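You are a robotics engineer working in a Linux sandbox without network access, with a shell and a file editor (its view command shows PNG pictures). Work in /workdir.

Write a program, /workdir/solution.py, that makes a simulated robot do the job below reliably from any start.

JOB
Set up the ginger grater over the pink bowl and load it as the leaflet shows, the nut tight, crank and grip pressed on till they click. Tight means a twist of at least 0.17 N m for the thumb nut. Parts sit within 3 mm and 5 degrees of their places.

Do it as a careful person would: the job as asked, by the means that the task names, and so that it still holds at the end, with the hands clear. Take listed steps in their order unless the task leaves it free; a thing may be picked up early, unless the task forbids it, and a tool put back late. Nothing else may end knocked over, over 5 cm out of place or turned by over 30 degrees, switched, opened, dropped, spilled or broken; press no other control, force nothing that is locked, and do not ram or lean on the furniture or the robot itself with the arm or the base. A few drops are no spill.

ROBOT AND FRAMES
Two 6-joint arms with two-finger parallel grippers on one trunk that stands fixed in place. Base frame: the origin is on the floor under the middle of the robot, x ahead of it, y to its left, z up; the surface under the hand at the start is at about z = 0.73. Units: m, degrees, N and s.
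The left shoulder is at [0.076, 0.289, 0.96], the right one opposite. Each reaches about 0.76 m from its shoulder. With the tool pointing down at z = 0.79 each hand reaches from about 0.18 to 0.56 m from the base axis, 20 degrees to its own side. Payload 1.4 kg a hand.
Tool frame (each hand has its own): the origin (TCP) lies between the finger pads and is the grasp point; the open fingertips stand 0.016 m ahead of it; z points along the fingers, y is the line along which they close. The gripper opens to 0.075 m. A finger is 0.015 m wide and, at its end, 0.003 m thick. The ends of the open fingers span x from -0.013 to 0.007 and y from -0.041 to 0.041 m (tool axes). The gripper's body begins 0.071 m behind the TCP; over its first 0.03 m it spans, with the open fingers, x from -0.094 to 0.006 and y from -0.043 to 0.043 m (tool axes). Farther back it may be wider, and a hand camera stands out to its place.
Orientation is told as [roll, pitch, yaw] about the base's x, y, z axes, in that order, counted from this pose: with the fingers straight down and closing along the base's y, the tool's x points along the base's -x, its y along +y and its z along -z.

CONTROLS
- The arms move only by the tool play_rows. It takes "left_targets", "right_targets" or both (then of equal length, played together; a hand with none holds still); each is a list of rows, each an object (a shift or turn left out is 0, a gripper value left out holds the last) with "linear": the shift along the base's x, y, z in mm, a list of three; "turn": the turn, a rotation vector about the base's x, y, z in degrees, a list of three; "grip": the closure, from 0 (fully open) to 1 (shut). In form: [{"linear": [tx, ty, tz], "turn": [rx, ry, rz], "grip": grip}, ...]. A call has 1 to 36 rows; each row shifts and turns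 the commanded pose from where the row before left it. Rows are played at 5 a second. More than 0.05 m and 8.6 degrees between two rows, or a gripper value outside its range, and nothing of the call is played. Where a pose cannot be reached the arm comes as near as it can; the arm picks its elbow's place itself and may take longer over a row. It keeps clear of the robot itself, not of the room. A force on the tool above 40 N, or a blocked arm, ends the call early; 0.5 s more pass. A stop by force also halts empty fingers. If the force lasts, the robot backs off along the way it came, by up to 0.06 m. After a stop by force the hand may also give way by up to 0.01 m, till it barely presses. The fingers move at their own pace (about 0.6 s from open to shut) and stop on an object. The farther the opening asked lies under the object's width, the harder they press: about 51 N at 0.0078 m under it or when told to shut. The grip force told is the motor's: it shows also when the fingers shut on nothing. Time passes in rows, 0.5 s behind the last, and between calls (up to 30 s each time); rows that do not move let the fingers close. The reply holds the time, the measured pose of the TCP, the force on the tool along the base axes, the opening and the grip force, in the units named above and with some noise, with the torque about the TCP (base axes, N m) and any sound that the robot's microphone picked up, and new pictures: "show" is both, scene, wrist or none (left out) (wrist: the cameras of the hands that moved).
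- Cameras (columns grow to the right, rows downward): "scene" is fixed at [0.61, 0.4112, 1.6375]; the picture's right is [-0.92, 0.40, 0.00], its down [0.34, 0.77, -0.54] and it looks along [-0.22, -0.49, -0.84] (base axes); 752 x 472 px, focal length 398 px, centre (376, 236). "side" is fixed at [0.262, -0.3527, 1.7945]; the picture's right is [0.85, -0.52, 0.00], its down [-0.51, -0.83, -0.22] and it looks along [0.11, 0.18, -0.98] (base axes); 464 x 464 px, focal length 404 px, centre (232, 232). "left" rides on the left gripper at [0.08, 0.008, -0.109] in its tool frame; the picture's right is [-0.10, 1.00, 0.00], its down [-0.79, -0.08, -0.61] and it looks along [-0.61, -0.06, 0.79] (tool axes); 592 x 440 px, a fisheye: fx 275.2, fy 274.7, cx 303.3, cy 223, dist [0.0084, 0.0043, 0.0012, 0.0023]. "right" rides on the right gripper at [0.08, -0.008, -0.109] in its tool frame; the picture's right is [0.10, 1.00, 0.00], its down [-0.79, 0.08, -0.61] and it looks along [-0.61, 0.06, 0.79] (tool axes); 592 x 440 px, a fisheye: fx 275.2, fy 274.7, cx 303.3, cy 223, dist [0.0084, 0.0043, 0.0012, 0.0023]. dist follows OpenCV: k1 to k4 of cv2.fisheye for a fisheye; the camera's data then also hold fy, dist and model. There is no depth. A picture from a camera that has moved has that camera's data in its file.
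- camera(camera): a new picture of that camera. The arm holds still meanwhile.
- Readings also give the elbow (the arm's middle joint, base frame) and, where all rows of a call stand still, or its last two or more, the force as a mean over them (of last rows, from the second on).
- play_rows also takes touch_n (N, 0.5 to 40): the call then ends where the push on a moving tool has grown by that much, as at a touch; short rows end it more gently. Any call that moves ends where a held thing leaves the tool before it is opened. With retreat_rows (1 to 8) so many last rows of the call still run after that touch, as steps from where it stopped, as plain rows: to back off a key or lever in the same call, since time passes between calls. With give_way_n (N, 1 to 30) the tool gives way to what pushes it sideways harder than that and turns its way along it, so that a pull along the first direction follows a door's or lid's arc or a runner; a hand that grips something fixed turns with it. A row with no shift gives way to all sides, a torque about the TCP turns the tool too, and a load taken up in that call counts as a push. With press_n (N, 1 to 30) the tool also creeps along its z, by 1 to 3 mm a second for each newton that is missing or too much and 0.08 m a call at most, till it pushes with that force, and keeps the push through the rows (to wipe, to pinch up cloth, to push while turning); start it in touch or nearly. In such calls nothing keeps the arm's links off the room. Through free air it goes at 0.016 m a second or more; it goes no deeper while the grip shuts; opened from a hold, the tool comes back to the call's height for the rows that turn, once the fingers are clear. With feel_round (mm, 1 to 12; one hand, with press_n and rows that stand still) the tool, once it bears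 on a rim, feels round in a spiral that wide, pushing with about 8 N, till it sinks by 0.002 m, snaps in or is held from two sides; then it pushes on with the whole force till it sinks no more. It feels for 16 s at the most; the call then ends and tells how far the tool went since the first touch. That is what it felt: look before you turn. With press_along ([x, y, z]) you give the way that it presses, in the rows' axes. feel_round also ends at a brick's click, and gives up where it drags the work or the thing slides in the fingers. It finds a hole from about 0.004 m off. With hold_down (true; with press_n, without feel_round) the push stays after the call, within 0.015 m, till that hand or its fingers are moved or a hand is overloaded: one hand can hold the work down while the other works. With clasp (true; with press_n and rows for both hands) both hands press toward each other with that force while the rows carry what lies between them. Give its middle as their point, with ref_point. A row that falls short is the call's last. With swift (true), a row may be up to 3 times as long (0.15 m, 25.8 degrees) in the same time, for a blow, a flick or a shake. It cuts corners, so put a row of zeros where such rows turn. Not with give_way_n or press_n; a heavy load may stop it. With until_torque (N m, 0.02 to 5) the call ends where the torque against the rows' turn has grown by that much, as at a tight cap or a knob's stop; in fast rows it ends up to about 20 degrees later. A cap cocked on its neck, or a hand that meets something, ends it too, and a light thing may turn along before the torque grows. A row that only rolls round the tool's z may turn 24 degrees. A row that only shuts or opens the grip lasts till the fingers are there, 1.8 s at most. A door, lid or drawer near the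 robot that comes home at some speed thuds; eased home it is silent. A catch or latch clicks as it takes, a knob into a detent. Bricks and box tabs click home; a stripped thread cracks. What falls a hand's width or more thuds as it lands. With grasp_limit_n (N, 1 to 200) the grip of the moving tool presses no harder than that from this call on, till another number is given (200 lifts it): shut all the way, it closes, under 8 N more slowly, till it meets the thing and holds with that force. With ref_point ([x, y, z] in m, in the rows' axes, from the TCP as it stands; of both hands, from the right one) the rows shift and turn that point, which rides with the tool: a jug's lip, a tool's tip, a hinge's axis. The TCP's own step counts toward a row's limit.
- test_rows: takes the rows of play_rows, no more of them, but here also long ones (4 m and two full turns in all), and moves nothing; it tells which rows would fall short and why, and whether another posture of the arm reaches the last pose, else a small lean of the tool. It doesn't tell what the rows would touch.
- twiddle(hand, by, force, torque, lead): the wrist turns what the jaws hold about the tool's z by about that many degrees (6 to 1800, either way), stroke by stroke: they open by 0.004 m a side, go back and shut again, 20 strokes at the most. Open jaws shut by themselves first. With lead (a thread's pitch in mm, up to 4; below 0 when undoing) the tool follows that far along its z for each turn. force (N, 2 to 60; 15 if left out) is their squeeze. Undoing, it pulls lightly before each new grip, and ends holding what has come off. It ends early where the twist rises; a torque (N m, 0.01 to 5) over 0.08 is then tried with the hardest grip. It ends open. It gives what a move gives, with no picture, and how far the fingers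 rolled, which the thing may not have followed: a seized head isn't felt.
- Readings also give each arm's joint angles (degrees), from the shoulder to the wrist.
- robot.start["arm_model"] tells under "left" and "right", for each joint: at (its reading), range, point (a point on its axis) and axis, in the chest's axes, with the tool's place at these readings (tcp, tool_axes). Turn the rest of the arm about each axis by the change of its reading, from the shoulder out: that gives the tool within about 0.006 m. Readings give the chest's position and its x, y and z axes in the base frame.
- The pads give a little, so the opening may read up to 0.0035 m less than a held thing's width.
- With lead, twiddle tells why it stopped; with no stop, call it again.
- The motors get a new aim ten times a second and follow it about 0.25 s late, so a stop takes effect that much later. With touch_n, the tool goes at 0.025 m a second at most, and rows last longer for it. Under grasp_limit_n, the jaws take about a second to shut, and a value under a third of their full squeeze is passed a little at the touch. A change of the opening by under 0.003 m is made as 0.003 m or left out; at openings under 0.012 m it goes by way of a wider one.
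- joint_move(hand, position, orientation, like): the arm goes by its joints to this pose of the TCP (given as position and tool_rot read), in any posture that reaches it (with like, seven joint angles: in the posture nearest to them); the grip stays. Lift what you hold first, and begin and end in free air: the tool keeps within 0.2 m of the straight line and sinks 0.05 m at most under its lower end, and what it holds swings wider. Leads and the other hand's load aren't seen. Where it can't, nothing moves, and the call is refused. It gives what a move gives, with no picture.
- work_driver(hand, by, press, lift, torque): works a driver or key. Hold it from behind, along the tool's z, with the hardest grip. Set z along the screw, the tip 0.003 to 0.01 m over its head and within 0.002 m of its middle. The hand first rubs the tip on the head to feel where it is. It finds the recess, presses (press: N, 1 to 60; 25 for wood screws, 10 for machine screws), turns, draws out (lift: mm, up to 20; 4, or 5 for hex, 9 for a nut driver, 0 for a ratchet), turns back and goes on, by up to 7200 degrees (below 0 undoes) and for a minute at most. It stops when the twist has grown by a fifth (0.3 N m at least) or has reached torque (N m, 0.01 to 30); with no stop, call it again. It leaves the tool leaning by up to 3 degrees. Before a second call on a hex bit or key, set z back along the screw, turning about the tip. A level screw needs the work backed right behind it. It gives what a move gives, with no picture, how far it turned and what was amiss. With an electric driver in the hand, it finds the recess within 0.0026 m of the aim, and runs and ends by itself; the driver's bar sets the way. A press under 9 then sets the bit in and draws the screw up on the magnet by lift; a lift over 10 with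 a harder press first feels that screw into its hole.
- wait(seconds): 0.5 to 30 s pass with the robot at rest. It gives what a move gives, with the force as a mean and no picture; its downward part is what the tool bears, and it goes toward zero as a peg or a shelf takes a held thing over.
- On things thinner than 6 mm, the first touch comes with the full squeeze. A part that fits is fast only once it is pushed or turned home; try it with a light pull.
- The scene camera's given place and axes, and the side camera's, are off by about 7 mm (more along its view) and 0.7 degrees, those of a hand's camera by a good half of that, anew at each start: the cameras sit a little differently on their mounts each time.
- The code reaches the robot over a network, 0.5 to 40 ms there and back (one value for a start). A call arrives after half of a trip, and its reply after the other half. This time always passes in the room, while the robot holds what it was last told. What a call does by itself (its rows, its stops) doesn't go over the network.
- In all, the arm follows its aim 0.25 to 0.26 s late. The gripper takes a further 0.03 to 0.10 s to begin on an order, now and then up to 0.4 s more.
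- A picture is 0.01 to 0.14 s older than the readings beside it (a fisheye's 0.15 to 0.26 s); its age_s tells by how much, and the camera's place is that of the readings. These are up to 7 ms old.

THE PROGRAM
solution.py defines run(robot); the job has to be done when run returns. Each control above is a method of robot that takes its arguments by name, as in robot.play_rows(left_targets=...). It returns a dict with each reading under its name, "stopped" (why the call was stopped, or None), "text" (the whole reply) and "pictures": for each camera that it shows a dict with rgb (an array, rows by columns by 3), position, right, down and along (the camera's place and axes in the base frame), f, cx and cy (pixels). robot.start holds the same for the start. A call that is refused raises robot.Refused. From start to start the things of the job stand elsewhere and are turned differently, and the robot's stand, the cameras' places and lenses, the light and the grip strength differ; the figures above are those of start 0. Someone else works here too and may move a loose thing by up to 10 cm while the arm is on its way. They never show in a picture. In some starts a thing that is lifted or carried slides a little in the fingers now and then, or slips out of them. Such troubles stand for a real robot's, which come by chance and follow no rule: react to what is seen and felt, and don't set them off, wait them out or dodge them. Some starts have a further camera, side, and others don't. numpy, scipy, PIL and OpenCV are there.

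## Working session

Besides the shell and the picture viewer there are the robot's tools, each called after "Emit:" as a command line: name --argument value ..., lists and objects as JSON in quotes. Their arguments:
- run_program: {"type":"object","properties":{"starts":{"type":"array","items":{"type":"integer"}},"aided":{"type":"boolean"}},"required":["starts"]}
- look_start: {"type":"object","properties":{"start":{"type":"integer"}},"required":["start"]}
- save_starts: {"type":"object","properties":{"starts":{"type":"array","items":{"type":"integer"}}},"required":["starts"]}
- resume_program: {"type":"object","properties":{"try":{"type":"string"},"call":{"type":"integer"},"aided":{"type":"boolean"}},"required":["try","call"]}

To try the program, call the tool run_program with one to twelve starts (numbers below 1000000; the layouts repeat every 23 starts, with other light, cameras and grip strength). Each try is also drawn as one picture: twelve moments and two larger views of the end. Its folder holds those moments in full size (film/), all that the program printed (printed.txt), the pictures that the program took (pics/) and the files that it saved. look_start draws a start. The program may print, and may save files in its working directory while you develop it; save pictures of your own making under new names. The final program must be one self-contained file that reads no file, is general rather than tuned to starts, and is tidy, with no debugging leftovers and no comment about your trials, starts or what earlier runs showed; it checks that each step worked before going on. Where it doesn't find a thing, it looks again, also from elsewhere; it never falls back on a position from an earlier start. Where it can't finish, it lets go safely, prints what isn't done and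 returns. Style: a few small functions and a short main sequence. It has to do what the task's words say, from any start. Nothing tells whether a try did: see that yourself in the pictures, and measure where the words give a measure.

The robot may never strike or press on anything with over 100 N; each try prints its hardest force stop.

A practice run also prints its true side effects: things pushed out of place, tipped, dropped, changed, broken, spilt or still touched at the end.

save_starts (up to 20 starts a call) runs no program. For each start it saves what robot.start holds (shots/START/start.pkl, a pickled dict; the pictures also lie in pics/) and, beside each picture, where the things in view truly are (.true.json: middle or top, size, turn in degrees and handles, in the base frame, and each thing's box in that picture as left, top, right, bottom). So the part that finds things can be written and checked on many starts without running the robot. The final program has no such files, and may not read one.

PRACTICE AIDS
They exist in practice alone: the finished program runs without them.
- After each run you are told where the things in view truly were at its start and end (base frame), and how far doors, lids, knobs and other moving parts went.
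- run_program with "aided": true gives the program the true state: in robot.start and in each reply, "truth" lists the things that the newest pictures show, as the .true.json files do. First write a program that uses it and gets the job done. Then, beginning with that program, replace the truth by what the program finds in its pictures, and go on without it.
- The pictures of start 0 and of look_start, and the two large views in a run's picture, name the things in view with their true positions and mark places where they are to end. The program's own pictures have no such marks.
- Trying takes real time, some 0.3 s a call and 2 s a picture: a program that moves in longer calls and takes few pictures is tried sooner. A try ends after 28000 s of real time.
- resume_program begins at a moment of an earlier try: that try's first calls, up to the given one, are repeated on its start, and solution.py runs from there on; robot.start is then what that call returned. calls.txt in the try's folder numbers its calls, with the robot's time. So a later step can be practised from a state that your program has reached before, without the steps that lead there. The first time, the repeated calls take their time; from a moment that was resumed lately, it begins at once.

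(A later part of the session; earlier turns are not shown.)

```bash
cd /workdir; ./L 053_start50 | grep -n "base\|STEP\|plan\|haul\|MOVED" | cut -d: -f2- | sed -n '1,45p' | cut -c1-135
```

```text
 0 STEP finding the parts
 4 > find base bowl drum housing column pusher crank ginger second_ginger nut grip hopper
 6 see l base 0.82 110 d [-0.8 -1.6 -4.6 1.2 0.3 0.8] sd 41.64 err [14.1 -4.1 2.5]
 10 see l base 0.81 175 d [-2.4 7.9 0.5 0.7 0.1 -0.2] sd 7.42 err [8.4 0.2 2.5]
 10 see l base 0.99 224 d [-0.7 -0.5 0.6 0.1 0.3 -0.1] sd 30.91 err [7.9 0.2 2.5]
 12 see l base 0.99 262 d [3.7 4.6 2.2 0.7 -0.4 -0.1] sd 6.29 err [6.7 0.2 2.5]
 15 see r base 0.78 99 d [17.8 -23.9 -5. -2.4 -1.2 2.8] sd 26.32 err [8.3 -0.8 2.5]
 19 see r base 0.99 244 d [-0.3 -4.2 4.6 -0.5 0.3 0.2] sd 5.60 err [8.4 0.1 2.5]
 21 see r base 0.99 272 d [-3.4 3. 0.3 0.2 0.1 -0.1] sd 5.76 err [9.5 1.1 2.4]
 24 see l base 0.90 230 d [0.3 3.1 2.7 0.2 -0.3 -0.4] sd 7.22 err [10.2 0.4 2.4]
 30 see r base 0.98 299 d [0.1 -1.4 -0.2 -0.3 0.1 0.4] sd 4.17 err [10. 0.6 2.3]
 30 base 5.9/0.64 bowl 4.0/2.23 drum 1.9/1.75 hous 2.5/0.42 colu 3.3/0.78 push 2.8/1.90 cran 1.9/0.64 ging 3.9/2.74 seco 3.5/2.93 nut 4
 30 STEP setting the base in reach
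 30 > inspect base
 32 see r base 0.98 386 d [2.8 2. 1.8 -0.1 -0.7 0.3] sd 4.98 err [9.8 0.8 2.3]
 32 see r base 0.98 386 d [-0.2 0.1 0.1 -0.1 -0.1 0.] sd 0.69 err [9.8 0.9 2.3]
 32 > find base
 32 plan [322.9 -29.1] -118.74 (0 338 -3 -111) (1 394 17 -105) ()
 36 see l base 0.99 384 d [-0.5 -2.5 0.8 0. 0. 0.2] sd 5.79 err [9.9 1.2 2.2]
 38 see l base 0.93 355 d [-1.4 0.7 -0.1 0.1 0. 0.2] sd 1.09 err [10. 1.2 2.2]
 40 see l base 0.96 346 d [-0.3 -0. -0.2 -0.1 -0.1 0.1] sd 0.97 err [10. 1.2 2.2]
 46 hauled [31.1 28. -1.7] of [23.7 26.2 0.] align 1.00 w 7.50 F [5.4 11.6 1.8]
 49 > inspect base
 52 see r base 0.99 360 d [0.9 5.4 -0.4 -0.1 0.2 0.6] sd 16.44 err [10.2 2.1 2.5]
 52 see r base 0.99 360 d [-0. -0. -0.2 -0. 0. 0.] sd 0.69 err [8.6 0.3 2.4]
 52 > find base
 52 plan [340.5 -7.7] -110.66 (1 375 21 -117) ()
 56 see l base 0.97 383 d [-0. -0.7 -0.1 0.4 -0.1 -0.5] sd 6.17 err [8.4 0.5 2.3]
 58 see l base 0.96 367 d [-0.5 -0.4 -0.2 0.1 0. -0.] sd 1.24 err [8.3 0.5 2.3]
 60 see l base 0.93 348 d [-0.2 0.3 -0.3 0.1 -0.1 0.1] sd 0.99 err [8.3 0.6 2.3]
 70 hauled [31.3 45.1 -1.7] of [30.6 37. 0.] align 1.00 w 5.40 F [7.1 13.5 0.5]
 73 > inspect base
 75 see l base 0.95 386 d [-1.9 -2.7 -0.2 -0.6 -0.4 -3.] sd 16.23 err [11.8 -0.1 2.5]
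 75 see l base 0.94 383 d [-0. -0. 0. -0. -0. -0.] sd 0.70 err [11.8 -0.1 2.5]
 75 > find base
 75 plan [373.5 25.1] -119.98 ()
 75 STEP bowl
 84 MOVED grater base [-62. -27. 0.]
 87 MOVED catch bowl [2. -1. 2.]
 92 see l base 0.09 16 d [0.2 -1.3 -0.4 -0.2 0. -0.2] sd 3.53 err [71.5 28. 2.5]
 94 see r base 0.22 54 d [-3.2 -20.1 17. -4.8 0.9 -0.4] sd 4.50 err [71.5 28. 2.5]
 95 see r base 0.17 47 d [3.8 -3.2 -1.4 -0.6 -0.6 -0.] sd 2.39 err [71.5 28. 2.5]
 96 see l base 0.09 15 d [0.1 -0.1 -0.1 -0. -0. -0.] sd 2.42 err [71.5 28. 2.5]
 96 SETBACK the base is not where it was
 125 MOVED catch bowl [4. -1. 2.]
```

```bash
cd /workdir; for r in runs/04[789]_* runs/05[13]_*; do r=$(basename $r); echo -n "$r: "; ./L $r | awk '/STEP/{s=$3} /> (pick|drag|rake)/{n++} /MOVED/{g=$0; sub(/.*\[/,"",g); sub(/\]/,"",g); split(g,v," "); if (v[1]^2+v[2]^2>500) printf "%s@%s#%d %s %s[%s]; ", $1,s,n,$3,$4,g}' | cut -c1-150; echo; done | grep -v "^$" | grep "@"
```

```text
047_start15: 44@setting#1 thumb nut[16. -47. 0.]; 
047_start6: 52@setting#2 grater base[59. -34. 0.]; 777@letting#12 crank grip[-43. 18. -48.]; 
047_start9: 125@setting#5 grater base[34. 70. 0.]; 190@setting#8 grater crank[-77. -1. 0.]; 214@setting#9 grater crank[-55. 10. 0.]; 1099@letting#22 grater crank[
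048_start0: 141@setting#5 grater base[17. 93. 0.]; 980@letting#16 grater crank[-30. 3. -23.]; 980@letting#16 crank grip[-64. 7. -50.]; 
048_start15: 930@letting#12 grater crank[-28. 10. -27.]; 930@letting#12 crank grip[-59. 22. -59.]; 
048_start3: 22@finding#0 drum housing[-54. 11. 0.]; 72@setting#2 drum housing[8. -39. 3.]; 1235@letting#25 grater crank[-30. 14. -26.]; 1235@letting#25 crank grip
049_start1: 694@letting#8 grater crank[-24. 1. -22.]; 694@letting#8 crank grip[-51. 1. -48.]; 
049_start2: 807@letting#12 grater crank[-26. 12. -22.]; 807@letting#12 crank grip[-57. 21. -46.]; 
051_start51: 893@letting#11 crank grip[-46. 8. -49.]; 
051_start53: 48@setting#2 grater base[70. -31. 0.]; 944@letting#15 grater crank[-23. 5. -22.]; 944@letting#15 crank grip[-48. 10. -46.]; 
051_start56: 885@letting#11 grater crank[-26. 11. -23.]; 885@letting#11 crank grip[-56. 22. -48.]; 
051_start57: 809@letting#10 grater crank[-22. 8. -23.]; 809@letting#10 crank grip[-47. 17. -48.]; 
051_start59: 934@letting#15 grater crank[-26. 11. -23.]; 934@letting#15 crank grip[-56. 20. -48.]; 
051_start62: 393@thumb#12 thumb nut[-40. -15. 0.]; 1107@letting#21 grater crank[-27. 7. -23.]; 1107@letting#21 crank grip[-59. 13. -48.]; 
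053_start46: 130@setting#4 grater base[-58. -73. 0.]; 366@column#12 grater column[178. -34. -160.]; 366@column#12 feed hopper[-21. -13. 0.]; 366@column#12 pusher [
053_start48: 882@letting#12 grater crank[-29. 10. -23.]; 882@letting#12 crank grip[-62. 20. -50.]; 
053_start50: 84@bowl#3 grater base[-62. -27. 0.]; 
053_start63: 934@grip#16 grater crank[-28. 2. -23.]; 934@grip#16 crank grip[-52. 11. -90.]; 
053_start64: 967@letting#17 grater crank[-28. 15. -22.]; 967@letting#17 crank grip[-58. 30. -48.]; 
053_start65: 878@letting#13 grater crank[-22. 7. -24.]; 878@letting#13 crank grip[-48. 17. -49.]; 
053_start66: 83@setting#2 grater crank[-73. 42. 0.]; 935@letting#12 grater crank[-22. 15. -27.]; 935@letting#12 crank grip[-49. 28. -57.]; 
053_start67: 77@setting#1 catch bowl[-59. -8. 0.]; 958@letting#14 grater crank[-22. 10. -24.]; 958@letting#14 crank grip[-46. 22. -50.]; 1235@pusher#20 pusher [-77
053_start68: 1296@letting#17 grater crank[-30. 16. -27.]; 1296@letting#17 crank grip[-63. 32. -55.]; 
```

```bash
cd /workdir; ./T 053_start46 | sed -n '2,60p' | grep -v "slid\|STEP" | cut -c1-120
```

```text
 21 plan [474. -5.5] 8.89 (0 530 15 3) (1 460 -11 -37) (0 444 -99 -76) (1 434 -40 -102) ()
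 21 > drag _ 0 .. ..
 42 hauled [66.8 15.4 2.3] of [60.1 14.5 0.] align 0.95 w 7.60 F [21.9 0.1 -0.9]
 47 plan [530.6 11.1] 4.82 (1 462 -47 -43) (0 449 -121 -76) (1 436 -47 -108) ()
 47 > drag _ 1 .. ..
 68 hauled [-130.9 -94.3 -3.] of [-125.3 -90.1 0.] align 0.76 w 5.30 F [-12.7 -7.7 2.9]
 73 plan [464.7 -47.9] -40.08 (0 522 -96 -52) (1 442 -29 -108) (housing)
 73 > clear_away housing
 75 > pick right housing [32.5 -6. 103.4 -110.4 110.4 29.6] 3.10
 89 > set_down right [579.1 -238.4 730. 0. 0. -83.6]
 104 plan [463.8 -48.2] -40.07 (0 453 -107 -67) (1 431 -68 -88) (1 439 -24 -103) (crank)
 104 > clear_away crank
 106 > pick right crank [-2.1 11.8 9. -10.7 122. -122.] 18
 117 > set_down right [419.3 -264.7 743. 88.7 16. 7.9]
 130 MOVED grater base [-58. -73. 0.]
 137 plan [404.6 -122.3] -38.50 (0 517 -163 -44) (1 442 -33 -106) (housing crank)
 137 > clear_away housing
 139 > pick right housing [-35.5 -4.1 104.3 -116.4 116.4 20.5] 3.10
 154 > set_down right [464.8 -327. 730. 0. 0. -137.4]
 170 plan [404.5 -122.7] -38.60 (0 525 -123 -31) (1 450 -123 -72) (1 437 -49 -103) (crank)
 170 > clear_away crank
 172 > pick right crank [-7.7 9.2 9. -37.9 104.1 -104.1] 18
 184 > set_down right [398.9 -258.6 743. 85. -38.7 -46.2]
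 199 plan [404.2 -123.] -38.63 (1 464 -123 -9) (0 563 -159 -30) (1 436 -53 -108) ()
 199 > drag _ 1 .. ..
 215 hauled [103.6 20.3 0.1] of [97.2 17.6 0.] align 0.93 w 5.30 F [15.2 1.9 -0.8]
 220 plan [464.5 -122.7] -7.25 (0 549 -153 -27) (1 480 -96 -62) (1 435 -18 -106) ()
 220 > drag _ 0 .. ..
 241 hauled [94.6 -59. 1.1] of [88.4 -54. 0.] align 0.96 w 7.60 F [60. 0.4 0.5]
 246 plan [547.7 -152.5] -29.68 (1 467 -85 -74) (1 437 -33 -105) ()
 246 > drag _ 1 .. ..
 265 !! play_rows stopped in row 4 (right hand): the held thing left the tool; the commanded pose is now the m
 265 hauled [-193. 117.4 -4.] of [-140.4 70.5 0.] align 0.84 w 0.00 F [-0. 0. -0.]
 268 SETBACK a move was stopped: stopped in row 4 (right hand): the held thing left the tool; the commanded po
 279 plan [472.5 -96.2] -64.35 (1 435 -31 -101) ()
 279 > drag _ 1 .. ..
 298 hauled [-91.6 97.4 0.6] of [-79.2 92.7 0.] align 1.00 w 5.30 F [-1.9 14.5 -2.5]
 305 plan [424. -32.4] -101.43 ()
 308 > pick left bowl [-60.6 0. 59.9 123.1 123.1 8.6] 4
 319 MOVED catch bowl [5. -3. 2.]
 323 > enter left _ 0
 350 > pick right column [6.1 11. 45.1 163.1 -0. -76.1] 30
 364 > lose column
 364 SETBACK the column slipped out of the fingers
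 366 MOVED grater column [178. -34. -160.]
 366 MOVED drum housing [-7. 9. 0.]
 366 MOVED feed hopper [-21. -13. 0.]
 366 MOVED pusher [-21. -27. 0.]
 366 !! play_rows None heard: thud
 383 SETBACK no grasp suits the column
```

```bash
cd /workdir; ./L 053_start46 350 366 | cut -c1-150; sed -n '358,367p' runs/053_start46/calls.txt | cut -c1-200; cd dev; python3 t_push.py 053_start46 2 356 365; N=3 python3 raw.py 053_start46 356 363 366
```

```text
 0 STEP finding the parts
 350 > scan _
 350 see r column 0.89 156 d [-2.4 -1.7 2.7 -0.4 0.8 -0.1] sd 4.53 err [13.1 7.6 -0.1]
 350 > find column
 350 > pick right column [6.1 11. 45.1 163.1 -0. -76.1] 30
 354 see r column 0.92 191 d [-0.1 4.1 -1.2 0.2 0.1 -0.4] sd 4.36 err [13.1 7.6 -0.]
 356 see r column 0.84 210 d [-0.7 -1. 0.2 -0.2 0.3 0.2] sd 1.45 err [13. 7.6 -0.]
 358 see r column 0.82 215 d [-0.2 0.8 -0.6 -0.1 0.2 0.1] sd 1.39 err [13. 7.5 -0.]
 363 see r column 0.81 223 d [0.1 -0.2 1. -0.1 0.3 0.3] sd 2.45 err [13.5 7.6 8.]
 364 > lose column
 364 SETBACK the column slipped out of the fingers
 364 > let_go right
 366 MOVED grater column [178. -34. -160.]
 366 MOVED drum housing [-7. 9. 0.]
 366 MOVED feed hopper [-21. -13. 0.]
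 366 MOVED pusher [-21. -27. 0.]
 366 !! play_rows None heard: thud
358 564.5 s camera
359 565.3 s play_rows
360 566.0 s play_rows
361 567.1 s play_rows
362 569.0 s play_rows
363 569.0 s camera
364 572.1 s play_rows
365 575.9 s play_rows
366 577.0 s play_rows
367 578.7 s play_rows
357 right tip [689.8 -63.7 765.6] push [ 0.8  0.3 -1. ]
359 right tip [689.5 -63.  765.2] push [-0.  -0.  -0.1]
360 right tip [688.8 -63.9 763.9] push [-1.  -0.3  0.6]
362 right tip [687.8 -65.7 794.9] push [-1.4 -0.2  3.7]
365 right tip [ 542.1 -388.6  961.1] push [  93.9   46.1 -142.2]Traceback (most recent call last):
  File "/workdir/dev/raw.py", line 5, in <module>
    sheet([cv2.resize(cv2.imread(fs[int(k)])[::-1,::-1],(N,N*440//592),interpolation=cv2.INTER_AREA) for k in sys.argv[2:]],min(len(sys.argv)-2,1330//N))
                                 ~~^^^^^^^^
IndexError: list index out of range
```

```bash
cd /workdir/dev; python3 - <<'E'
from sub import *
redef('60','note','''def note(world, reply):
    """Takes in what a move gave."""
    world.reply = reply
    world.clicked |= "snap" in reply["text"] or "click" in reply["text"]
    for arm in world.arms:
        arm.follow()
        if reply["stopped"] or f"{arm.side} hand out of reach" in reply["text"]:
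            arm.aim = arm.read
    for arm in world.arms:
        if arm.held and arm.pinch and (arm.width < max(0.4 * arm.pinch, arm.pinch - 4) or "left the tool" in reply["text"]):
            feel_slip(arm, arm.held)
    if reply["stopped"]:
        raise Setback(f"a move was stopped: {reply['stopped']}")


def feel_slip(arm, thing):
    """Shuts the jaws anew to feel whether a thing that has slid is still between them."""
    least, arm.pinch = min(0.4 * arm.pinch, 2), 0.0
    set_jaws(arm, 0, thing.kind.squeeze)
    if arm.width < least:
        lose(thing)
        raise Setback(f"the {thing.name} slipped out of the fingers")
    arm.pinch = arm.width
    thing.loosen(spread(6, 10))
    raise Setback(f"the {thing.name} slid in the fingers")''')
sub('60','''        note(world, world.robot.play_rows(**{arm.side + "_targets": rows[arm][first:first + 36] for arm in rows}, **options))
        for arm, path in paths.items():
            arm.aim = arm.read if f"{arm.side} hand out of reach" in world.reply["text"] else path[-1]
''','''        reply = world.robot.play_rows(**{arm.side + "_targets": rows[arm][first:first + 36] for arm in rows})
        for arm, path in paths.items():
            arm.aim = path[:first + 36][-1]
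        note(world, reply)
''')
sub('60','def play(paths, **options):','def play(paths):')
E
grep -n "play(" ../src/* | grep -v "def " | cut -c1-140; cd ..; ./L 053_start63 | awk '/STEP grip/{p=1} p' | grep -v "grp\|> scan\|> find\|SETBACK" | sed -n '4,70p' | cut -c1-118
```

```text
../src/60_arm.py:125:    play({arm: arm.aim + np.outer(shares, aim - arm.aim) for arm, aim in aims.items()})
../src/75_handle.py:150:    play({arm: goals + arm.strain(goals, 2 * unit(pull) - (0, 0, 3))})
../src/77_nut.py:20:    play({arm: goals + arm.strain(goals, -push * axis[:3, 2])})
 887 see r hopper 0.84 100 d [-5. -2.8 3. -0.5 0.8 -0.3] sd 6.83 err [-11.3 -3.2 0.4]
 887 see r grip 0.69 56 d [-0.5 0.2 0.6 -0.1 0.3 0.1] sd 1.05 err [-12.1 -2.6 0.2]
 887 see r grip 0.69 56 d [-0.2 0. 0.2 -0.2 0.2 0.] sd 0.78 err [-12.1 -2.6 0.2]
 887 > pick right grip [-8.9 0. 14.6 137.9 -0. 115.7] 25
 891 see r grip 0.85 55 d [0.5 2. -2.7 0.2 0.7 0.4] sd 4.25 err [-12.1 -2.6 0.2]
 893 see r grip 0.80 60 d [-0.2 0.1 -1.5 -0. 0.2 -0.] sd 1.05 err [-12.1 -2.6 0.2]
 895 see r grip 0.82 71 d [0.1 0. 0.2 -0.2 0.1 0.] sd 0.84 err [-12.1 -2.6 0.2]
 903 see r grip 0.82 57 d [-0.1 0.6 2. -0.1 0. 0.] sd 1.88 err [-11.9 -2.2 0.9]
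 905 > enter right _ 9
 906 see r crank 0.73 55 d [-0.7 -0.8 -1.5 0.1 -0.3 -0.3] sd 1.77 err [-10.5 -0.6 1.1]
 906 see r grip 0.62 43 d [-0.3 -0.1 0.4 -0.1 -0.2 -0.] sd 0.59 err [-10.4 0.7 0.5]
 906 > frame_mouth right _
 907 see l crank 0.00 0 d [-0. 0. 0. 0. 0. 0.] sd 1.27 err [-10.5 -0.7 1.1]
 907 see l grip 0.00 0 d [0. 0. -0. 0. 0. 0.] sd 1.88 err [-9.5 0.6 1.6]
 908 see l crank 0.00 0 d [-0. 0. 0. 0. 0. 0.] sd 1.21 err [-10.5 -0.7 1.1]
 909 see r crank 0.73 54 d [0.2 0.2 -0.9 -0. 0.1 0.] sd 0.87 err [-10.5 -0.7 1.2]
 912 see l crank 0.00 0 d [0. -0. 0. 0. 0. 0.] sd 1.15 err [-10.5 -0.7 1.2]
 912 see l grip 0.00 0 d [0. -0. 0. 0. 0. 0.] sd 1.69 err [-11.5 0.8 0.2]
 913 see r crank 0.74 57 d [-0.3 0. -0. 0.1 -0.1 -0.2] sd 0.81 err [-10.5 -0.8 1.2]
 913 see r grip 0.66 45 d [-0.5 -0. 0.7 -0. -0.2 -0.] sd 0.53 err [-11.3 0.7 0.3]
 916 see l crank 0.00 0 d [0. -0. 0. 0. 0. 0.] sd 1.11 err [-10.5 -0.8 1.2]
 916 see l grip 0.00 0 d [-0. 0. 0. 0. 0. 0.] sd 1.55 err [-10.9 0.3 0.]
 917 see r crank 0.70 53 d [-0.2 -0.1 -0.1 0.1 -0.2 -0.2] sd 0.71 err [-10.5 -0.8 1.2]
 917 see r grip 0.64 44 d [-0.3 -0. 0.5 -0. -0.1 -0.] sd 0.48 err [-10.8 0.2 0.1]
 919 miss [-0.2 -0.5 15.6 -0.1 0.2 0.1]
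 922 slid 7.23 of 6.63 F 6.96
 922 miss [1.1 -0.6 8.4 -0.1 -0.2 -0.1]
 923 miss [1.9 -0.8 8.2 -0.1 -0.5 -0.2]
 927 slid 5.22 of 12.23 F 11.21
 927 miss [0.6 0. 3. 0.2 -0.7 -0.1]
 927 > let_go right crank
 930 > confirm _
 930 miss [0.9 0.6 6.8 0.6 -1.1 -0.1]
 931 see l crank 0.00 0 d [-0. 0. 0. 0. 0. 0.] sd 1.21 err [-10.6 -0.8 1.2]
 931 see l grip 0.00 0 d [-0. 0. 0. 0. 0. 0.] sd 4.22 err [-9.4 -0.3 4.2]
 932 see r crank 0.87 65 d [0.3 -0.6 0.2 0.1 -0.2 -0.2] sd 1.36 err [-10.5 -0.9 1.1]
 932 see r grip 0.61 42 d [0.3 0.1 2.7 0.1 0.3 -0.] sd 4.06 err [-9.5 -2.9 3.9]
 932 SNAP x cpu 176.64 t 1290.40
 932 > let_go left
 934 MOVED grater crank [-28. 2. -23.]
 934 MOVED crank grip [-52. 11. -90.]
 935 MOVED crank grip [16. 6. -5.]
 937 END cpu 176.72
```

```bash
cd /workdir/dev; python3 build.py m; cat > t_cl.py <<'E'
exec(open('t_dbg.py').read())
for run,tag in [('053_start63','x')]+[(f'053_start{n}','8') for n in (64,65,66,67,68,48)]+[(f'051_start{n}','8') for n in (51,53,56,62)]:
    w,_=state(run,tag); g=w.grip; c=grasp_costs(w.right,g,[g.pose],(0,0,0),20,(0,0,0),GRIP_CLAMP)
    tools=(g.pose@GRIP_CLAMP.grasps); j=w.right.joints_for(np.array([tools,tools@shift(z=-45)])); s=slack(j).min(0)
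    print(run,yaw_of(w.base.pose).round(),'crank',w.crank.pose[:3,0].round(2),np.sort(c.ravel())[:3].round(1),np.sort(s)[-4:].round())
    if tag=='x':
        for b in np.argsort(-s)[:5]: print(tools[b][:3,2].round(2),tools[b][:3,0].round(2),end=' '); why(w.right,g,tools[b],67)
E
python3 t_cl.py
```

```text
053_start63 -95.0 crank [ 1.  -0.1 -0.1] [inf inf inf] [38. 39. 50. 53.]
[ 0.4 -0.  -0.9] [-0.9  0.1 -0.4] [ 29.  25. 104.  26. -12.  28.] slack 60.2 [('housing', 2.5, [-2.0, 44.0, -50.0]), ('crank', 2.3, [5.0, 36.0, -7.0])] fence 300.0
[ 0.6 -0.  -0.8] [-0.8  0.1 -0.6] [ 32.  20. 115.  12. -18.  28.] slack 50.1 [('housing', -6.8, [-2.0, 44.0, -50.0]), ('crank', 2.3, [5.0, 36.0, -7.0])] fence 300.0
[ 0.2 -0.  -1. ] [-1.   0.1 -0.2] [27. 32. 92. 39. -6. 27.] slack 46.7 [('crank', 2.3, [6.0, 36.0, 2.0])] fence 282.0
[ 0.7 -0.  -0.7] [-0.7  0.1 -0.7] [ 35.  16. 125.  -3. -25.  27.] slack 40.0 [('drum', 2.9, [1.0, 40.0, -32.0]), ('housing', -8.4, [-2.0, 44.0, -50.0]), ('crank', 2.3, [5.0, 36.0, -7.0])] fence 300.0
[ 0.8 -0.1 -0.6] [-0.6  0.1 -0.8] [ 38.  16. 134. -20. -32.  25.] slack 30.9 [('drum', -4.3, [1.0, 40.0, -32.0]), ('housing', -10.1, [-2.0, 44.0, -50.0]), ('crank', 2.2, [4.0, 37.0, -18.0])] fence 301.0
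053_start64 -118.0 crank [ 0.9 -0.5 -0.1] [1.4 1.5 1.5] [39. 41. 47. 47.]
053_start65 -110.0 crank [ 0.9 -0.3 -0.1] [1.4 1.4 1.6] [29. 33. 39. 41.]
053_start66 -118.0 crank [ 0.9 -0.5  0.1] [1.6 1.7 2.8] [39. 39. 46. 49.]
053_start67 -115.0 crank [ 0.9 -0.4 -0.1] [1.6 1.6 2.8] [32. 36. 43. 44.]
053_start68 -118.0 crank [ 0.9 -0.4  0.1] [1.5 1.5 2. ] [34. 41. 43. 49.]
053_start48 -107.0 crank [ 1.  -0.3 -0.1] [1.5 1.6 1.7] [29. 37. 38. 44.]
051_start51 -102.0 crank [ 1.  -0.2 -0.1] [1.6 4.9 inf] [37. 43. 51. 52.]
051_start53 -102.0 crank [ 1.  -0.2 -0.1] [1.5 1.8 inf] [40. 42. 50. 55.]
051_start56 -110.0 crank [ 0.9 -0.3 -0.1] [1.5 1.6 2.3] [34. 41. 45. 50.]
051_start62 -100.0 crank [ 1.  -0.2 -0.1] [1.5 1.6 3.8] [32. 40. 45. 50.]
```

```bash
cd /workdir/dev; python3 - <<'E'
from sub import *
sub('30','[(47, pinch((0, 0, 8), bite=6, lean=90))])','[(47, pinch((0, 0, z), bite=6, lean=90)) for z in (2, 5, 8)])')
E
cd ..; ./L 053_start68 | awk '/STEP crank/{p=1} /STEP letting/{p=0} p' | grep "see r crank\|STEP\|SETB\|MOVED grat\|> press\|> pick" | sed -n '8,48p' | cut -c1-118
```

```text
 735 see r crank 0.87 83 d [1. 1.2 -0.2 0.3 0.2 0.1] sd 2.34 err [0. 2.2 0.5]
 758 see r crank 0.86 81 d [0. 0. -0. 0. 0.1 0.] sd 0.70 err [0.1 2.6 -0.8]
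 764 see r crank 0.86 80 d [-0. 0. -0. -0. 0. -0.] sd 0.49 err [-0.4 3.1 -0.2]
 768 see r crank 0.85 80 d [0. 0. -0. 0. 0. -0.] sd 0.42 err [-0.4 3. 0.2]
 784 see r crank 0.76 90 d [0.8 -0.8 1. 0.8 0.3 -3.1] sd 4.02 err [0.2 2.7 2.8]
 784 > press_crank right crank
 788 see r crank 0.62 22 d [-0.1 -0. -0.1 0. -0. -0.6] sd 1.22 err [0.1 2.6 2.8]
 790 see r crank 0.71 23 d [-0. 0.1 -0.2 0. -0. -0.3] sd 1.08 err [0.1 2.6 2.8]
 792 see r crank 0.64 21 d [0.1 0.1 -0. 0. -0. -0.2] sd 0.96 err [0.1 2.7 2.8]
 810 see r crank 0.65 23 d [-0.1 0.2 -0.4 0.1 -0. -2.3] sd 4.11 err [-1. 2. 3.5]
 810 STEP grip
 813 > pick right grip [-9. 0. 13.8 132.7 -0. 121.6] 25
 831 see r crank 0.53 33 d [0.7 -1. -0.4 0.2 -0.6 -0.5] sd 2.41 err [-1.2 2.2 3.2]
 834 see r crank 0.47 29 d [0.7 -1.3 0.9 -0.2 -0.2 -0.2] sd 1.58 err [-1.2 2. 3.1]
 834 SETBACK the crank is not where it was
 851 > pick right grip [-8.9 0. 14.6 137.9 -0. 115.7] 25
 867 see r crank 0.51 34 d [-0.6 0.4 -0.2 0.2 -0.3 -0.5] sd 2.27 err [-1. 2.2 3.1]
 870 see r crank 0.52 34 d [0.8 0.1 -0.2 0.1 -0.4 -0.3] sd 1.73 err [-0.9 2.2 2.9]
 870 SETBACK the crank is not where it was
 886 > pick right grip [-8.9 0. 14.6 137.9 -0. 115.7] 25
 902 see r crank 0.45 29 d [-1.4 -0.2 1.3 -0.3 -0.2 -0.2] sd 3.27 err [-2.2 0.6 2.3]
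 905 see r crank 0.47 28 d [-0.7 -0.7 0.8 -0.2 -0.3 -0.1] sd 1.64 err [-1.1 1.8 2.5]
 905 SETBACK the crank is not where it was
 922 > pick right grip [-8.7 0. 15.3 142.8 -0. 109.6] 25
 940 see r crank 0.59 35 d [-0.2 0.9 -1.3 0.3 -0.2 -0.5] sd 2.09 err [-1.2 1.7 2.7]
 943 see r crank 0.58 34 d [0.2 0.2 -0.2 0.1 -0. -0.2] sd 1.00 err [-0.8 1.9 2.8]
 947 see r crank 0.50 29 d [-0. 0.2 -0.5 0. -0. 0.] sd 0.93 err [-0.8 1.9 2.9]
 951 see r crank 0.58 35 d [0.2 -0. -0.2 -0. -0. 0.] sd 0.91 err [-0.8 2. 2.9]
 969 see r crank 0.58 34 d [0.3 0.1 -0.2 0. -0.1 -0.] sd 1.20 err [-0.8 2.1 3.]
 998 see r crank 0.51 29 d [0.1 0.1 -0.7 0.1 -0.1 0.] sd 1.34 err [-0.8 2.1 3.]
1027 see r crank 0.62 36 d [0.8 0.3 -0.2 0. -0.1 0.1] sd 1.43 err [-0.7 2.1 3.]
1056 see r crank 0.56 31 d [-0.1 0.1 -0.2 0. 0.2 0.2] sd 1.38 err [-0.7 2.1 3.]
1085 see r crank 0.55 32 d [0.5 0.1 -0.4 0.1 -0.2 -0.1] sd 1.35 err [-0.7 2.1 3.1]
1102 SETBACK the grip does not go in
1118 > pick right grip [-8.9 0. 14.6 137.9 -0. 115.7] 25
1134 see r crank 0.52 32 d [-0.7 -0.1 -0.1 -0.1 -0.5 -0.4] sd 1.86 err [-1. 1.9 3.]
1137 see r crank 0.51 30 d [0.5 0.2 -0.8 0.1 -0.2 0.1] sd 1.33 err [-1. 2. 2.9]
1137 SETBACK the crank is not where it was
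1154 > pick right grip [-8.7 0. 15.3 142.8 -0. 109.6] 25
1171 see r crank 0.51 31 d [-0.4 1. -1.9 0.4 -0.4 -0.3] sd 2.06 err [-0.9 2.1 3.]
1174 see r crank 0.59 35 d [0. 0.9 -1. 0.1 -0.2 -0.1] sd 1.39 err [-0.9 2.1 3.1]
```

```bash
cd /workdir/dev; N=330 python3 show.py 053_start68 784:crank 810:crank 831:crank 1171:crank; cd ..; ./L 053_start68 | awk '/STEP drum/{p=1} /STEP letting/{p=0} p' | grep "see . drum\|grp . hous\|grp . drum\|MOVED" | awk '$1>700 && $1<836' | cut -c1-118; ./L 053_start68 1175 1300 | grep "miss\|see r crank\|see r grip" | tail -22 | cut -c1-118
```

```text
 704 MOVED grater crank [-1. -1. 2.]
 741 grp l drum 0.80 416 d [2.2 -0.6 -1.5 -0.3 -0.4 -0.2] sd 5.36 err [0.3 3.8 1.9]
 741 see l drum 0.63 67 d [1.2 -0. -0.5 -0.4 0.4 -0.1] sd 1.45 err [0.3 3.8 1.9]
 743 grp l drum 0.73 374 d [-1.8 0.5 -0. 0.1 -0. 0.] sd 1.57 err [0.3 3.7 1.9]
 743 see l drum 0.70 81 d [1.3 0.4 -0.2 0.1 0.3 -0.] sd 1.25 err [0.3 3.7 2.]
 745 grp l drum 0.71 376 d [-2. -0.5 -1.7 -0.2 0.1 0.2] sd 1.16 err [0.3 3.7 2.]
 745 see l drum 0.84 74 d [0.3 -0.1 -1.9 -0.4 0.3 -0.1] sd 1.03 err [0.3 3.7 2.]
 758 grp r drum 0.65 485 d [-1.6 -0.8 -1. -0.1 0. -0.1] sd 5.46 err [-0.2 3.1 2.2]
 758 see r drum 0.79 44 d [-0.5 -0.1 0.6 0.8 -0.6 0.3] sd 2.37 err [-0.1 3.4 2.1]
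 759 grp l drum 0.75 399 d [0.3 0.2 -0.3 1.3 0.3 0.] sd 1.66 err [-0.2 3.2 2.1]
 759 see l drum 0.80 72 d [-1.4 -0.6 -0.4 0.3 0.3 0.] sd 1.24 err [-0.5 3. 1.7]
 760 grp l drum 0.79 415 d [1. 0.3 -0.1 0.8 0. 0.] sd 0.61 err [-0.4 2.9 1.6]
 760 see l drum 0.82 76 d [-0.8 -0.2 -0. -0. 0. 0.] sd 0.57 err [-0.4 2.8 1.3]
 763 grp l drum 0.77 406 d [1.1 0.3 -0.2 0.7 0. 0.] sd 0.45 err [-0.4 2.8 1.4]
 763 see l drum 0.79 73 d [-0.5 0. -0.1 -0. 0. 0.] sd 0.43 err [-0.4 2.8 1.3]
 764 grp r drum 0.73 534 d [0.6 -2.2 -0.6 0.7 0.1 -0.4] sd 0.91 err [-0.4 2.8 1.3]
 764 see r drum 0.53 47 d [0.5 -1.4 0.1 0.1 0.1 0.2] sd 0.83 err [-0.4 2.8 1.3]
 767 grp l drum 0.79 417 d [1.2 0.3 -0.2 0.7 0. -0.] sd 0.38 err [-0.4 2.8 1.3]
 767 see l drum 0.81 77 d [-0.3 -0. -0. 0. 0. 0.] sd 0.37 err [-0.4 2.7 1.3]
 768 grp r drum 0.70 513 d [0.3 -1.8 -0.8 0.7 0. -0.4] sd 0.91 err [-0.4 2.8 1.3]
 768 see r drum 0.60 48 d [0.3 -1.1 -0.1 0.1 0.1 0.2] sd 0.84 err [-0.4 2.7 1.2]
 783 grp l drum 0.75 422 d [1.1 0.1 -0.1 0.7 -0.1 -0.] sd 0.76 err [-0.4 2.7 1.3]
 783 see l drum 0.79 75 d [-0.4 -0.2 0.1 -0.3 0. 0.] sd 0.70 err [-0.4 2.8 1.2]
 784 grp r drum 0.79 574 d [1.8 -1.1 -0.5 0.5 0.1 -0.5] sd 2.03 err [-0.5 2.8 1.2]
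 784 see r drum 0.91 31 d [-0.4 -0.1 0.9 -0.1 -0. 0.] sd 1.18 err [-0.5 2.8 1.2]
 788 grp r housing 0.64 324 d [2.5 1.3 -1.8 0.4 -0.2 -0.5] sd 5.12 err [-0.6 2.4 0.8]
 790 grp r housing 0.69 359 d [0.3 -0.3 0.1 0.3 0. -0.2] sd 1.48 err [-0.8 2. 0.8]
 792 grp r housing 0.66 368 d [0.9 0.3 -0.8 0.1 -0.3 -0.4] sd 1.16 err [-0.8 2. 0.7]
 809 grp l drum 0.75 429 d [0.6 0.6 0. 0.3 -0.3 -0.] sd 1.03 err [-0.5 2.8 1.3]
 809 see l drum 0.69 72 d [-0.6 -0.1 0. -0.2 0.3 0.] sd 0.90 err [-0.5 2.7 1.2]
 810 grp r drum 0.67 341 d [0. 2. -1.4 -0.6 -0.1 -0.7] sd 2.02 err [-0.5 2.7 1.2]
 810 see r drum 0.20 2 d [-0.3 0.7 -0. -0.2 -0.1 -0.] sd 1.56 err [-0.5 2.7 1.2]
1234 miss [0.9 -0.1 16.6 -0.2 -0.2 -1.3]
1237 miss [0.8 -0.1 13.1 0.2 -0.5 -1.5]
1243 miss [-0.6 1.2 16.7 -0.1 -0.2 -0.2]
1246 miss [0.3 0.6 13.1 0.2 -1. -0.6]
1252 miss [-0.7 -2. 17.3 0.2 -0.2 0.7]
1255 miss [1. -2.2 13.3 0.4 -0.8 0.7]
1259 see r crank 0.63 37 d [-0.1 0.4 -0.4 0.1 -0.1 -0.1] sd 1.38 err [-0.9 2.2 3.]
1259 see r grip 0.75 49 d [-0.2 -0.1 0.1 -0.5 0. 0.] sd 0.73 err [-1.2 3.1 0.7]
1263 miss [3.3 0.2 17.7 -0.1 -0. 1.2]
1266 miss [4. 0. 7.5 -0.2 -0.1 1.1]
1267 miss [4.3 0.4 7. -0. -0.3 1.1]
1273 miss [4.5 -0.4 -1.3 0.3 -1. 0.8]
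1276 miss [5.2 -0.3 0.4 0.5 -1.8 0.7]
1278 see r crank 0.60 48 d [1.4 -0.6 -0.3 0.1 -0.4 -0.2] sd 1.79 err [0.2 2.1 3.]
1278 see r grip 0.69 46 d [-0.3 -1.2 5.9 0.2 0.3 -0.3] sd 4.19 err [-1.6 -1.6 7.]
1282 see r grip 0.55 27 d [-3.2 -2. -4.3 1. -0.7 -0.3] sd 2.45 err [-1.7 -1.7 7.]
1284 see r grip 0.44 25 d [-3.1 -1.7 -2.7 0.5 -0.4 -0.2] sd 1.91 err [-1.7 -1.8 7.1]
1286 see r grip 0.31 19 d [-0.9 0.1 0.8 -0.1 0.2 -0.] sd 1.64 err [-1.7 -1.8 7.1]
1292 miss [0.1 0. 6.5 -0.1 0.1 105.6]
1294 see r crank 0.51 48 d [-1.2 -0.4 -1.4 0.2 -0.6 -0.4] sd 1.99 err [0.1 2.1 3.]
1294 see r grip 0.79 35 d [-2.6 -3.3 -7.9 0.8 -0.6 -0.8] sd 4.49 err [0.9 2.2 5.3]
1300 see r crank 0.84 50 d [-0.8 -0.3 -2.3 0.6 -0.1 0.5] sd 2.27 err [-0.4 1.5 2.]
```

View /workdir/v/a.png

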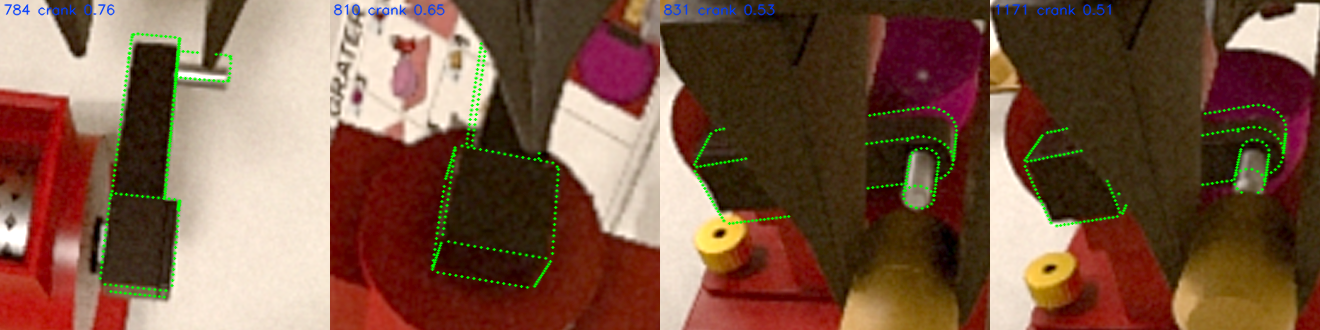

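```bash
cd /workdir/dev; python3 - <<'E'
from sub import *
sub('78','''        world.clicked = False
        fit_part(seat)''','''        world.clicked = False
        crank_angle(world)
        fit_part(seat)''')
E
cd ..; ./L 053_start54 | grep "plan\|SETB" | head -24| cut -c1-150; ./L 053_start54 | awk '/STEP crank/{p=1} p' | grep -v "grp\|> scan\|> find" | awk '/> back_drum/{p=1} p' | head -56 | tail -46 | cut -c1-118
```

```text
 29 plan [590.9 -193.1] 45.77 (1 533 -241 14) (0 591 -290 -18) (1 510 -222 -48) (1 465 -144 -84) (0 471 -174 -89) (1 476 -144 -98) (nut)
 59 plan [590.6 -193.5] 45.65 (0 545 -155 69) (1 529 -244 22) (0 575 -205 18) (1 505 -231 -17) (0 573 -289 -42) (1 551 -250 -54) (1 543 -205 -62) (1 4
 82 plan [547.5 -151.9] 72.19 (1 534 -226 34) (0 580 -187 26) (1 524 -208 2) (0 569 -286 -37) (1 524 -208 -61) (1 490 -179 -85) (1 495 -149 -93) (0 46
 104 plan [541.7 -232.6] 32.62 (0 588 -194 25) (1 503 -225 -15) (0 560 -273 -37) (1 515 -195 -62) (1 447 -137 -111) (1 418 -127 -122) ()
 130 plan [597.2 -196.9] 27.58 (1 513 -228 -11) (0 582 -286 -38) (1 514 -169 -85) (0 415 -133 -125) ()
 132 plan [597.3 -196.7] 27.52 (1 567 -249 -6) (1 510 -200 -13) (0 567 -249 -36) (1 452 -152 -110) (0 429 -133 -121) ()
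 134 plan [597.1 -196.7] 27.51 (1 567 -249 -6) (1 510 -200 -13) (0 567 -249 -36) (1 452 -152 -110) (0 429 -133 -121) ()
 136 plan [597.1 -196.8] 27.56 (1 567 -249 -6) (1 510 -201 -13) (0 567 -249 -36) (1 452 -152 -110) (0 429 -133 -121) ()
 138 plan [597.2 -196.9] 27.57 (1 567 -249 -6) (1 510 -201 -13) (0 567 -249 -36) (1 452 -152 -110) (0 429 -133 -121) ()
 140 plan [597.2 -196.9] 27.56 (1 567 -249 -6) (1 510 -201 -13) (0 567 -249 -36) (1 452 -152 -110) (0 429 -133 -121) ()
 142 plan [597.2 -196.9] 27.57 (1 567 -249 -6) (1 510 -201 -13) (0 567 -249 -36) (1 452 -152 -110) (0 429 -133 -121) ()
 144 plan [597.1 -196.9] 27.58 (1 567 -249 -6) (1 510 -201 -13) (0 567 -249 -36) (1 452 -152 -110) (0 429 -133 -121) ()
 146 plan [597. -196.9] 27.59 (1 567 -249 -6) (1 510 -201 -13) (0 567 -249 -36) (1 452 -152 -110) (0 429 -133 -121) ()
 148 plan [597. -196.9] 27.59 (1 567 -249 -6) (1 510 -201 -13) (0 567 -249 -36) (1 452 -152 -110) (0 429 -133 -121) ()
 150 plan [597. -196.9] 27.60 (1 567 -249 -6) (1 510 -201 -13) (0 567 -249 -36) (1 452 -152 -110) (0 429 -133 -121) ()
 152 plan [597. -196.9] 27.60 (1 567 -249 -6) (1 510 -201 -13) (0 567 -249 -36) (1 452 -152 -110) (0 429 -133 -121) ()
 154 plan [597. -197.] 27.61 (1 567 -249 -6) (1 510 -201 -13) (0 567 -249 -36) (1 452 -152 -110) (0 429 -133 -121) ()
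 156 plan [596.9 -196.9] 27.61 (1 567 -249 -6) (1 509 -201 -13) (0 567 -249 -36) (1 452 -152 -110) (0 429 -133 -121) ()
 158 plan [596.9 -196.9] 27.61 (1 567 -249 -6) (1 509 -201 -13) (0 567 -249 -36) (1 452 -152 -110) (0 429 -133 -121) ()
 160 plan [596.6 -196.9] 27.63 (0 562 -168 48) (1 516 -207 25) (0 562 -168 21) (1 506 -188 -6) (0 563 -237 -32) (1 437 -131 -111) ()
 182 plan [566. -167.1] 47.61 (1 520 -206 24) (0 578 -254 -9) (1 520 -206 -20) (0 555 -235 -34) (1 428 -129 -114) ()
 206 plan [527.6 -212.1] 26.30 (0 573 -212 11) (1 516 -233 -19) (0 573 -253 -29) (1 504 -195 -66) (1 435 -137 -115) ()
 229 plan [572.2 -208.] 15.91 (1 516 -229 -13) (0 573 -277 -36) (1 521 -186 -64) (1 475 -147 -97) (1 418 -127 -122) ()
 253 plan [518.3 -238.9] -12.33 (0 575 -259 -25) (1 506 -202 -58) (1 425 -134 -114) ()
1079 see l crank 0.85 26 d [0.5 1.9 1.6 -0.5 -0.1 0.2] sd 1.53 err [-0.9 1.9 1.7]
1080 see l drum 0.83 74 d [-0.7 -0.2 -0. 0. -0. -0.] sd 0.57 err [-2.9 2.4 0.6]
1083 see l drum 0.84 76 d [-0.4 -0.2 0.1 0. -0. 0.] sd 0.43 err [-3. 2.4 0.6]
1083 see l crank 0.16 2 d [0.1 0.1 0.1 -0. -0. 0.1] sd 0.93 err [-1.2 3.5 1.6]
1084 see r drum 0.56 42 d [1. -0.4 0.3 0.4 0.3 0.2] sd 0.86 err [-2.9 2.4 0.6]
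1084 see r crank 0.85 63 d [0.1 -0.1 -0.1 -0.1 0. 0.1] sd 0.50 err [-1.1 3.3 1.4]
1087 see l drum 0.84 75 d [-0.3 -0.1 -0. -0. -0. 0.] sd 0.34 err [-2.9 2.4 0.5]
1087 see l crank 0.32 7 d [0.3 0.2 0.1 -0. -0. 0.3] sd 0.86 err [-2. 3. 1.5]
1088 see r drum 0.57 38 d [0.4 -0.6 -0.1 0.3 0.1 0.1] sd 0.79 err [-2.9 2.4 0.5]
1088 see r crank 0.84 61 d [0.1 -0.2 -0. 0. -0. 0.1] sd 0.42 err [-1.8 3. 1.4]
1090 miss [-0.3 0.2 13.9 -0.1 0. 0.1]
1093 slid 9.33 of 7.04 F -1.45
1093 miss [0.6 -0.6 4.3 0.6 -0.3 -0.1]
1094 miss [1.7 -0.8 4.3 0.7 -0.4 0.]
1098 slid 3.11 of 8.34 F 0.91
1098 miss [0.4 -0.5 1.5 -0.1 -0.3 -0.5]
1098 > let_go right drum
1101 > confirm _
1101 miss [0.5 -1.1 2.8 -0.6 -0.3 -0.4]
1102 see l drum 0.84 76 d [-0.2 -0.2 0. -0.1 -0.1 0.] sd 0.73 err [-2.9 2.5 0.5]
1102 see l crank 0.25 8 d [-0.1 -0.2 -3.3 0.2 0. -2.7] sd 4.02 err [-1.2 4.3 6.5]
1103 see r drum 0.88 33 d [0. -0.2 -0.6 0.2 -0. 0.] sd 1.45 err [-2.9 2.5 0.5]
1103 see r crank 0.69 71 d [0.2 -0.5 1.4 -0.5 0.1 -2.8] sd 4.02 err [-1.7 3. 5.3]
1103 > press_crank right crank
1107 see r housing 0.79 120 d [-0.4 0.5 1.3 -0.4 0.6 0.4] sd 2.36 err [-2.7 3.6 -0.1]
1107 see r crank 0.39 40 d [-1. 0.4 -0.9 -0.1 -0.3 -1.3] sd 1.31 err [-1.5 2.9 5.2]
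1109 see r housing 0.79 139 d [-0.3 -0.4 0.8 -0.1 0.1 0.2] sd 1.43 err [-2.7 3.7 -0.1]
1109 see r crank 0.44 48 d [-1. 0.5 -1.7 0.1 -0.4 -1.6] sd 1.28 err [-1.5 2.9 5.2]
1111 see r housing 0.84 159 d [0. -0.5 -0.4 -0.3 -0.1 0.2] sd 1.28 err [-2.6 3.7 -0.1]
1111 see r crank 0.36 36 d [-0.5 -0.1 -0.9 0.1 -0.3 -1.5] sd 1.24 err [-1.5 2.9 5.1]
1113 LAG [-2.8 -3.1 -0.1]
1114 LAG [-5.3 -4. -0.6]
1116 LAG [-6.2 -3.9 -1.]
1116 SETBACK the right hand met something
1116 > press_crank right crank
1119 see r housing 0.79 128 d [0.3 0.6 0.4 -0. 0.2 0.1] sd 1.93 err [-2.7 3.6 -0.1]
1119 see r crank 0.41 42 d [-1. 0.4 -0.4 -0. -0.3 -1.3] sd 1.26 err [-1.5 2.9 5.1]
1120 LAG [-3.3 -2.3 0.2]
1121 see r housing 0.82 144 d [-0.3 -0.6 0.7 -0. 0.1 0.2] sd 1.43 err [-2.7 3.6 -0.2]
1121 see r crank 0.38 40 d [-1.1 0.5 -1.4 -0. -0.2 -1.] sd 1.26 err [-1.5 2.9 5.1]
1123 see r housing 0.84 160 d [-0.3 -0.4 -0. -0.1 -0. 0.1] sd 1.26 err [-2.7 3.6 -0.2]
1123 see r crank 0.35 41 d [-0.3 -0.3 0.5 -0.1 -0.5 -2.] sd 1.25 err [-1.5 2.9 5.1]
1125 LAG [-3.5 -2.5 -0.4]
1126 LAG [-4.8 -2.9 -0.7]
1132 slid 13.49 of 15 F 5.25
1139 !! play_rows None heard: snap
```

```bash
cd /workdir; sed -n '/^def best_fit/,/^$/p;/^def fit(/,/^$/p' src/40_vision.py; sed -n '/^def observe/,/^$/p' src/50_world.py; cd dev;  N=330 python3 show.py 053_start54 1088:crank 1103:crank 1111:crank 1123:crank
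```

```text
def fit(view, group, guess, doubt, start, search=0, blockers=(), reaches=(5, 3, 2)):
    """Lays the group's lines on the picture's edges. The doubt tells how far off the guess may be, in its own axes."""
    pose, result, prior = start, Fit(guess), inv(doubt)
    for reach in ((search,) if search else ()) + tuple(reaches):
        points, pixels, normals, weights, tints = visible_lines(view, group, pose, blockers)
        if weights.sum() < 5:
            return Fit(guess)
        if search:
            old, new = view.rays([pixels.mean(0), pixels.mean(0) + best_shift(view, pixels, normals, weights, search)[0]])
            pose, search = shift(*(new - old) * norm(at(pose, points.mean(0)))) @ pose, 0
            continue
        weights = weights * np.where(crowded(pixels, normals), 0.2, 1)
        offsets, strengths, tinted = edges_across(view, pixels, normals, tints, reach)
        slopes = np.stack([((view.project(at(pose @ from_step(d), points)) - pixels) * normals).sum(1) * 100
                           for d in np.eye(6) / 100], 1)
        drift, step, rows = to_step(inv(guess) @ pose), np.zeros(6), np.arange(len(points))
        for width in np.geomspace(reach * 0.7, max(reach * 0.2, 0.5), 6):
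            misses = offsets - (slopes @ step)[:, None]
            best = np.argmax(tinted * np.sqrt(strengths) / (1 + (misses / (2 * width)) ** 2), 1)
            clear = strengths[rows, best] / (strengths[rows, best] + view.grain + 3)
            agree = 1 / (1 + (misses[rows, best] / width) ** 2) ** 2
            weighted = slopes.T * weights * clear * tinted[rows, best] * agree / width ** 2 / 2
            step = np.linalg.solve(weighted @ slopes + prior, weighted @ offsets[rows, best] - prior @ drift)
        pose, drift = pose @ from_step(step), drift + step
        found = np.minimum(2 * clear, 1) * tinted[rows, best] * (abs(misses[rows, best]) < 0.9)
        murky = sample(view.tints[DARK], pixels + np.multiply.outer((-2, 2), normals)).min(0) > 1
        expected = weights @ np.where(murky, np.maximum(found, 0.35), 1) + 1
        result = Fit(pose, weighted @ slopes, weights @ found / expected, weights @ found, drift @ prior @ drift)
    return result

def observe(view, thing, *company, start=None):
    """Corrects the filter by what a picture shows of a thing, or of several as one body."""
    world, camera = thing.world, view.camera
    guess, slopes = inv(camera.pose) @ thing.pose, thing.slopes_from(camera)
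    group = [(t.shape, inv(thing.pose) @ t.pose) for t in (thing, *company)]
    blockers = blockers_for(camera.pose, [thing, *company], world.arms)
    noise = picture_noise(view, thing.shape, guess) + spread(1, 0.5) * bool(company)
    doubt = slopes @ world.doubt @ slopes.T + noise
    found = best_fit(view, group, guess, doubt, blockers, start)
    if found.merit < 0.75 and not company and thing.parent in (world, camera.parent):
        upset = LYING if thing.parent is world else HELD
        second = best_fit(view, group, guess, doubt + thing.in_own_axes(upset), blockers)
        if second.merit > max(found.merit + 0.1, SEEN) + 4 / (second.support + 1):
            thing.loosen(upset)
            found, doubt = second, doubt + thing.in_own_axes(upset)
    if found.score > SEEN:
        pull = (found.information + inv(doubt)) @ to_step(inv(guess) @ found.pose)
        doubt = slopes @ world.doubt @ slopes.T + noise * (1 + 8 * max(0.85 - found.score, 0)) ** 2
        gain, left = world.doubt @ slopes.T @ inv(doubt), inv(found.information + inv(doubt))
        world.doubt = world.doubt - gain @ (doubt - left) @ gain.T
        world.doubt = (world.doubt + world.doubt.T) / 2
        world.correct(gain @ left @ pull)
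        world.correct(gain @ to_step(inv(thing.pose) @ camera.pose @ guess @ from_step(slopes @ gain @ left @ pull)))
    return found
```

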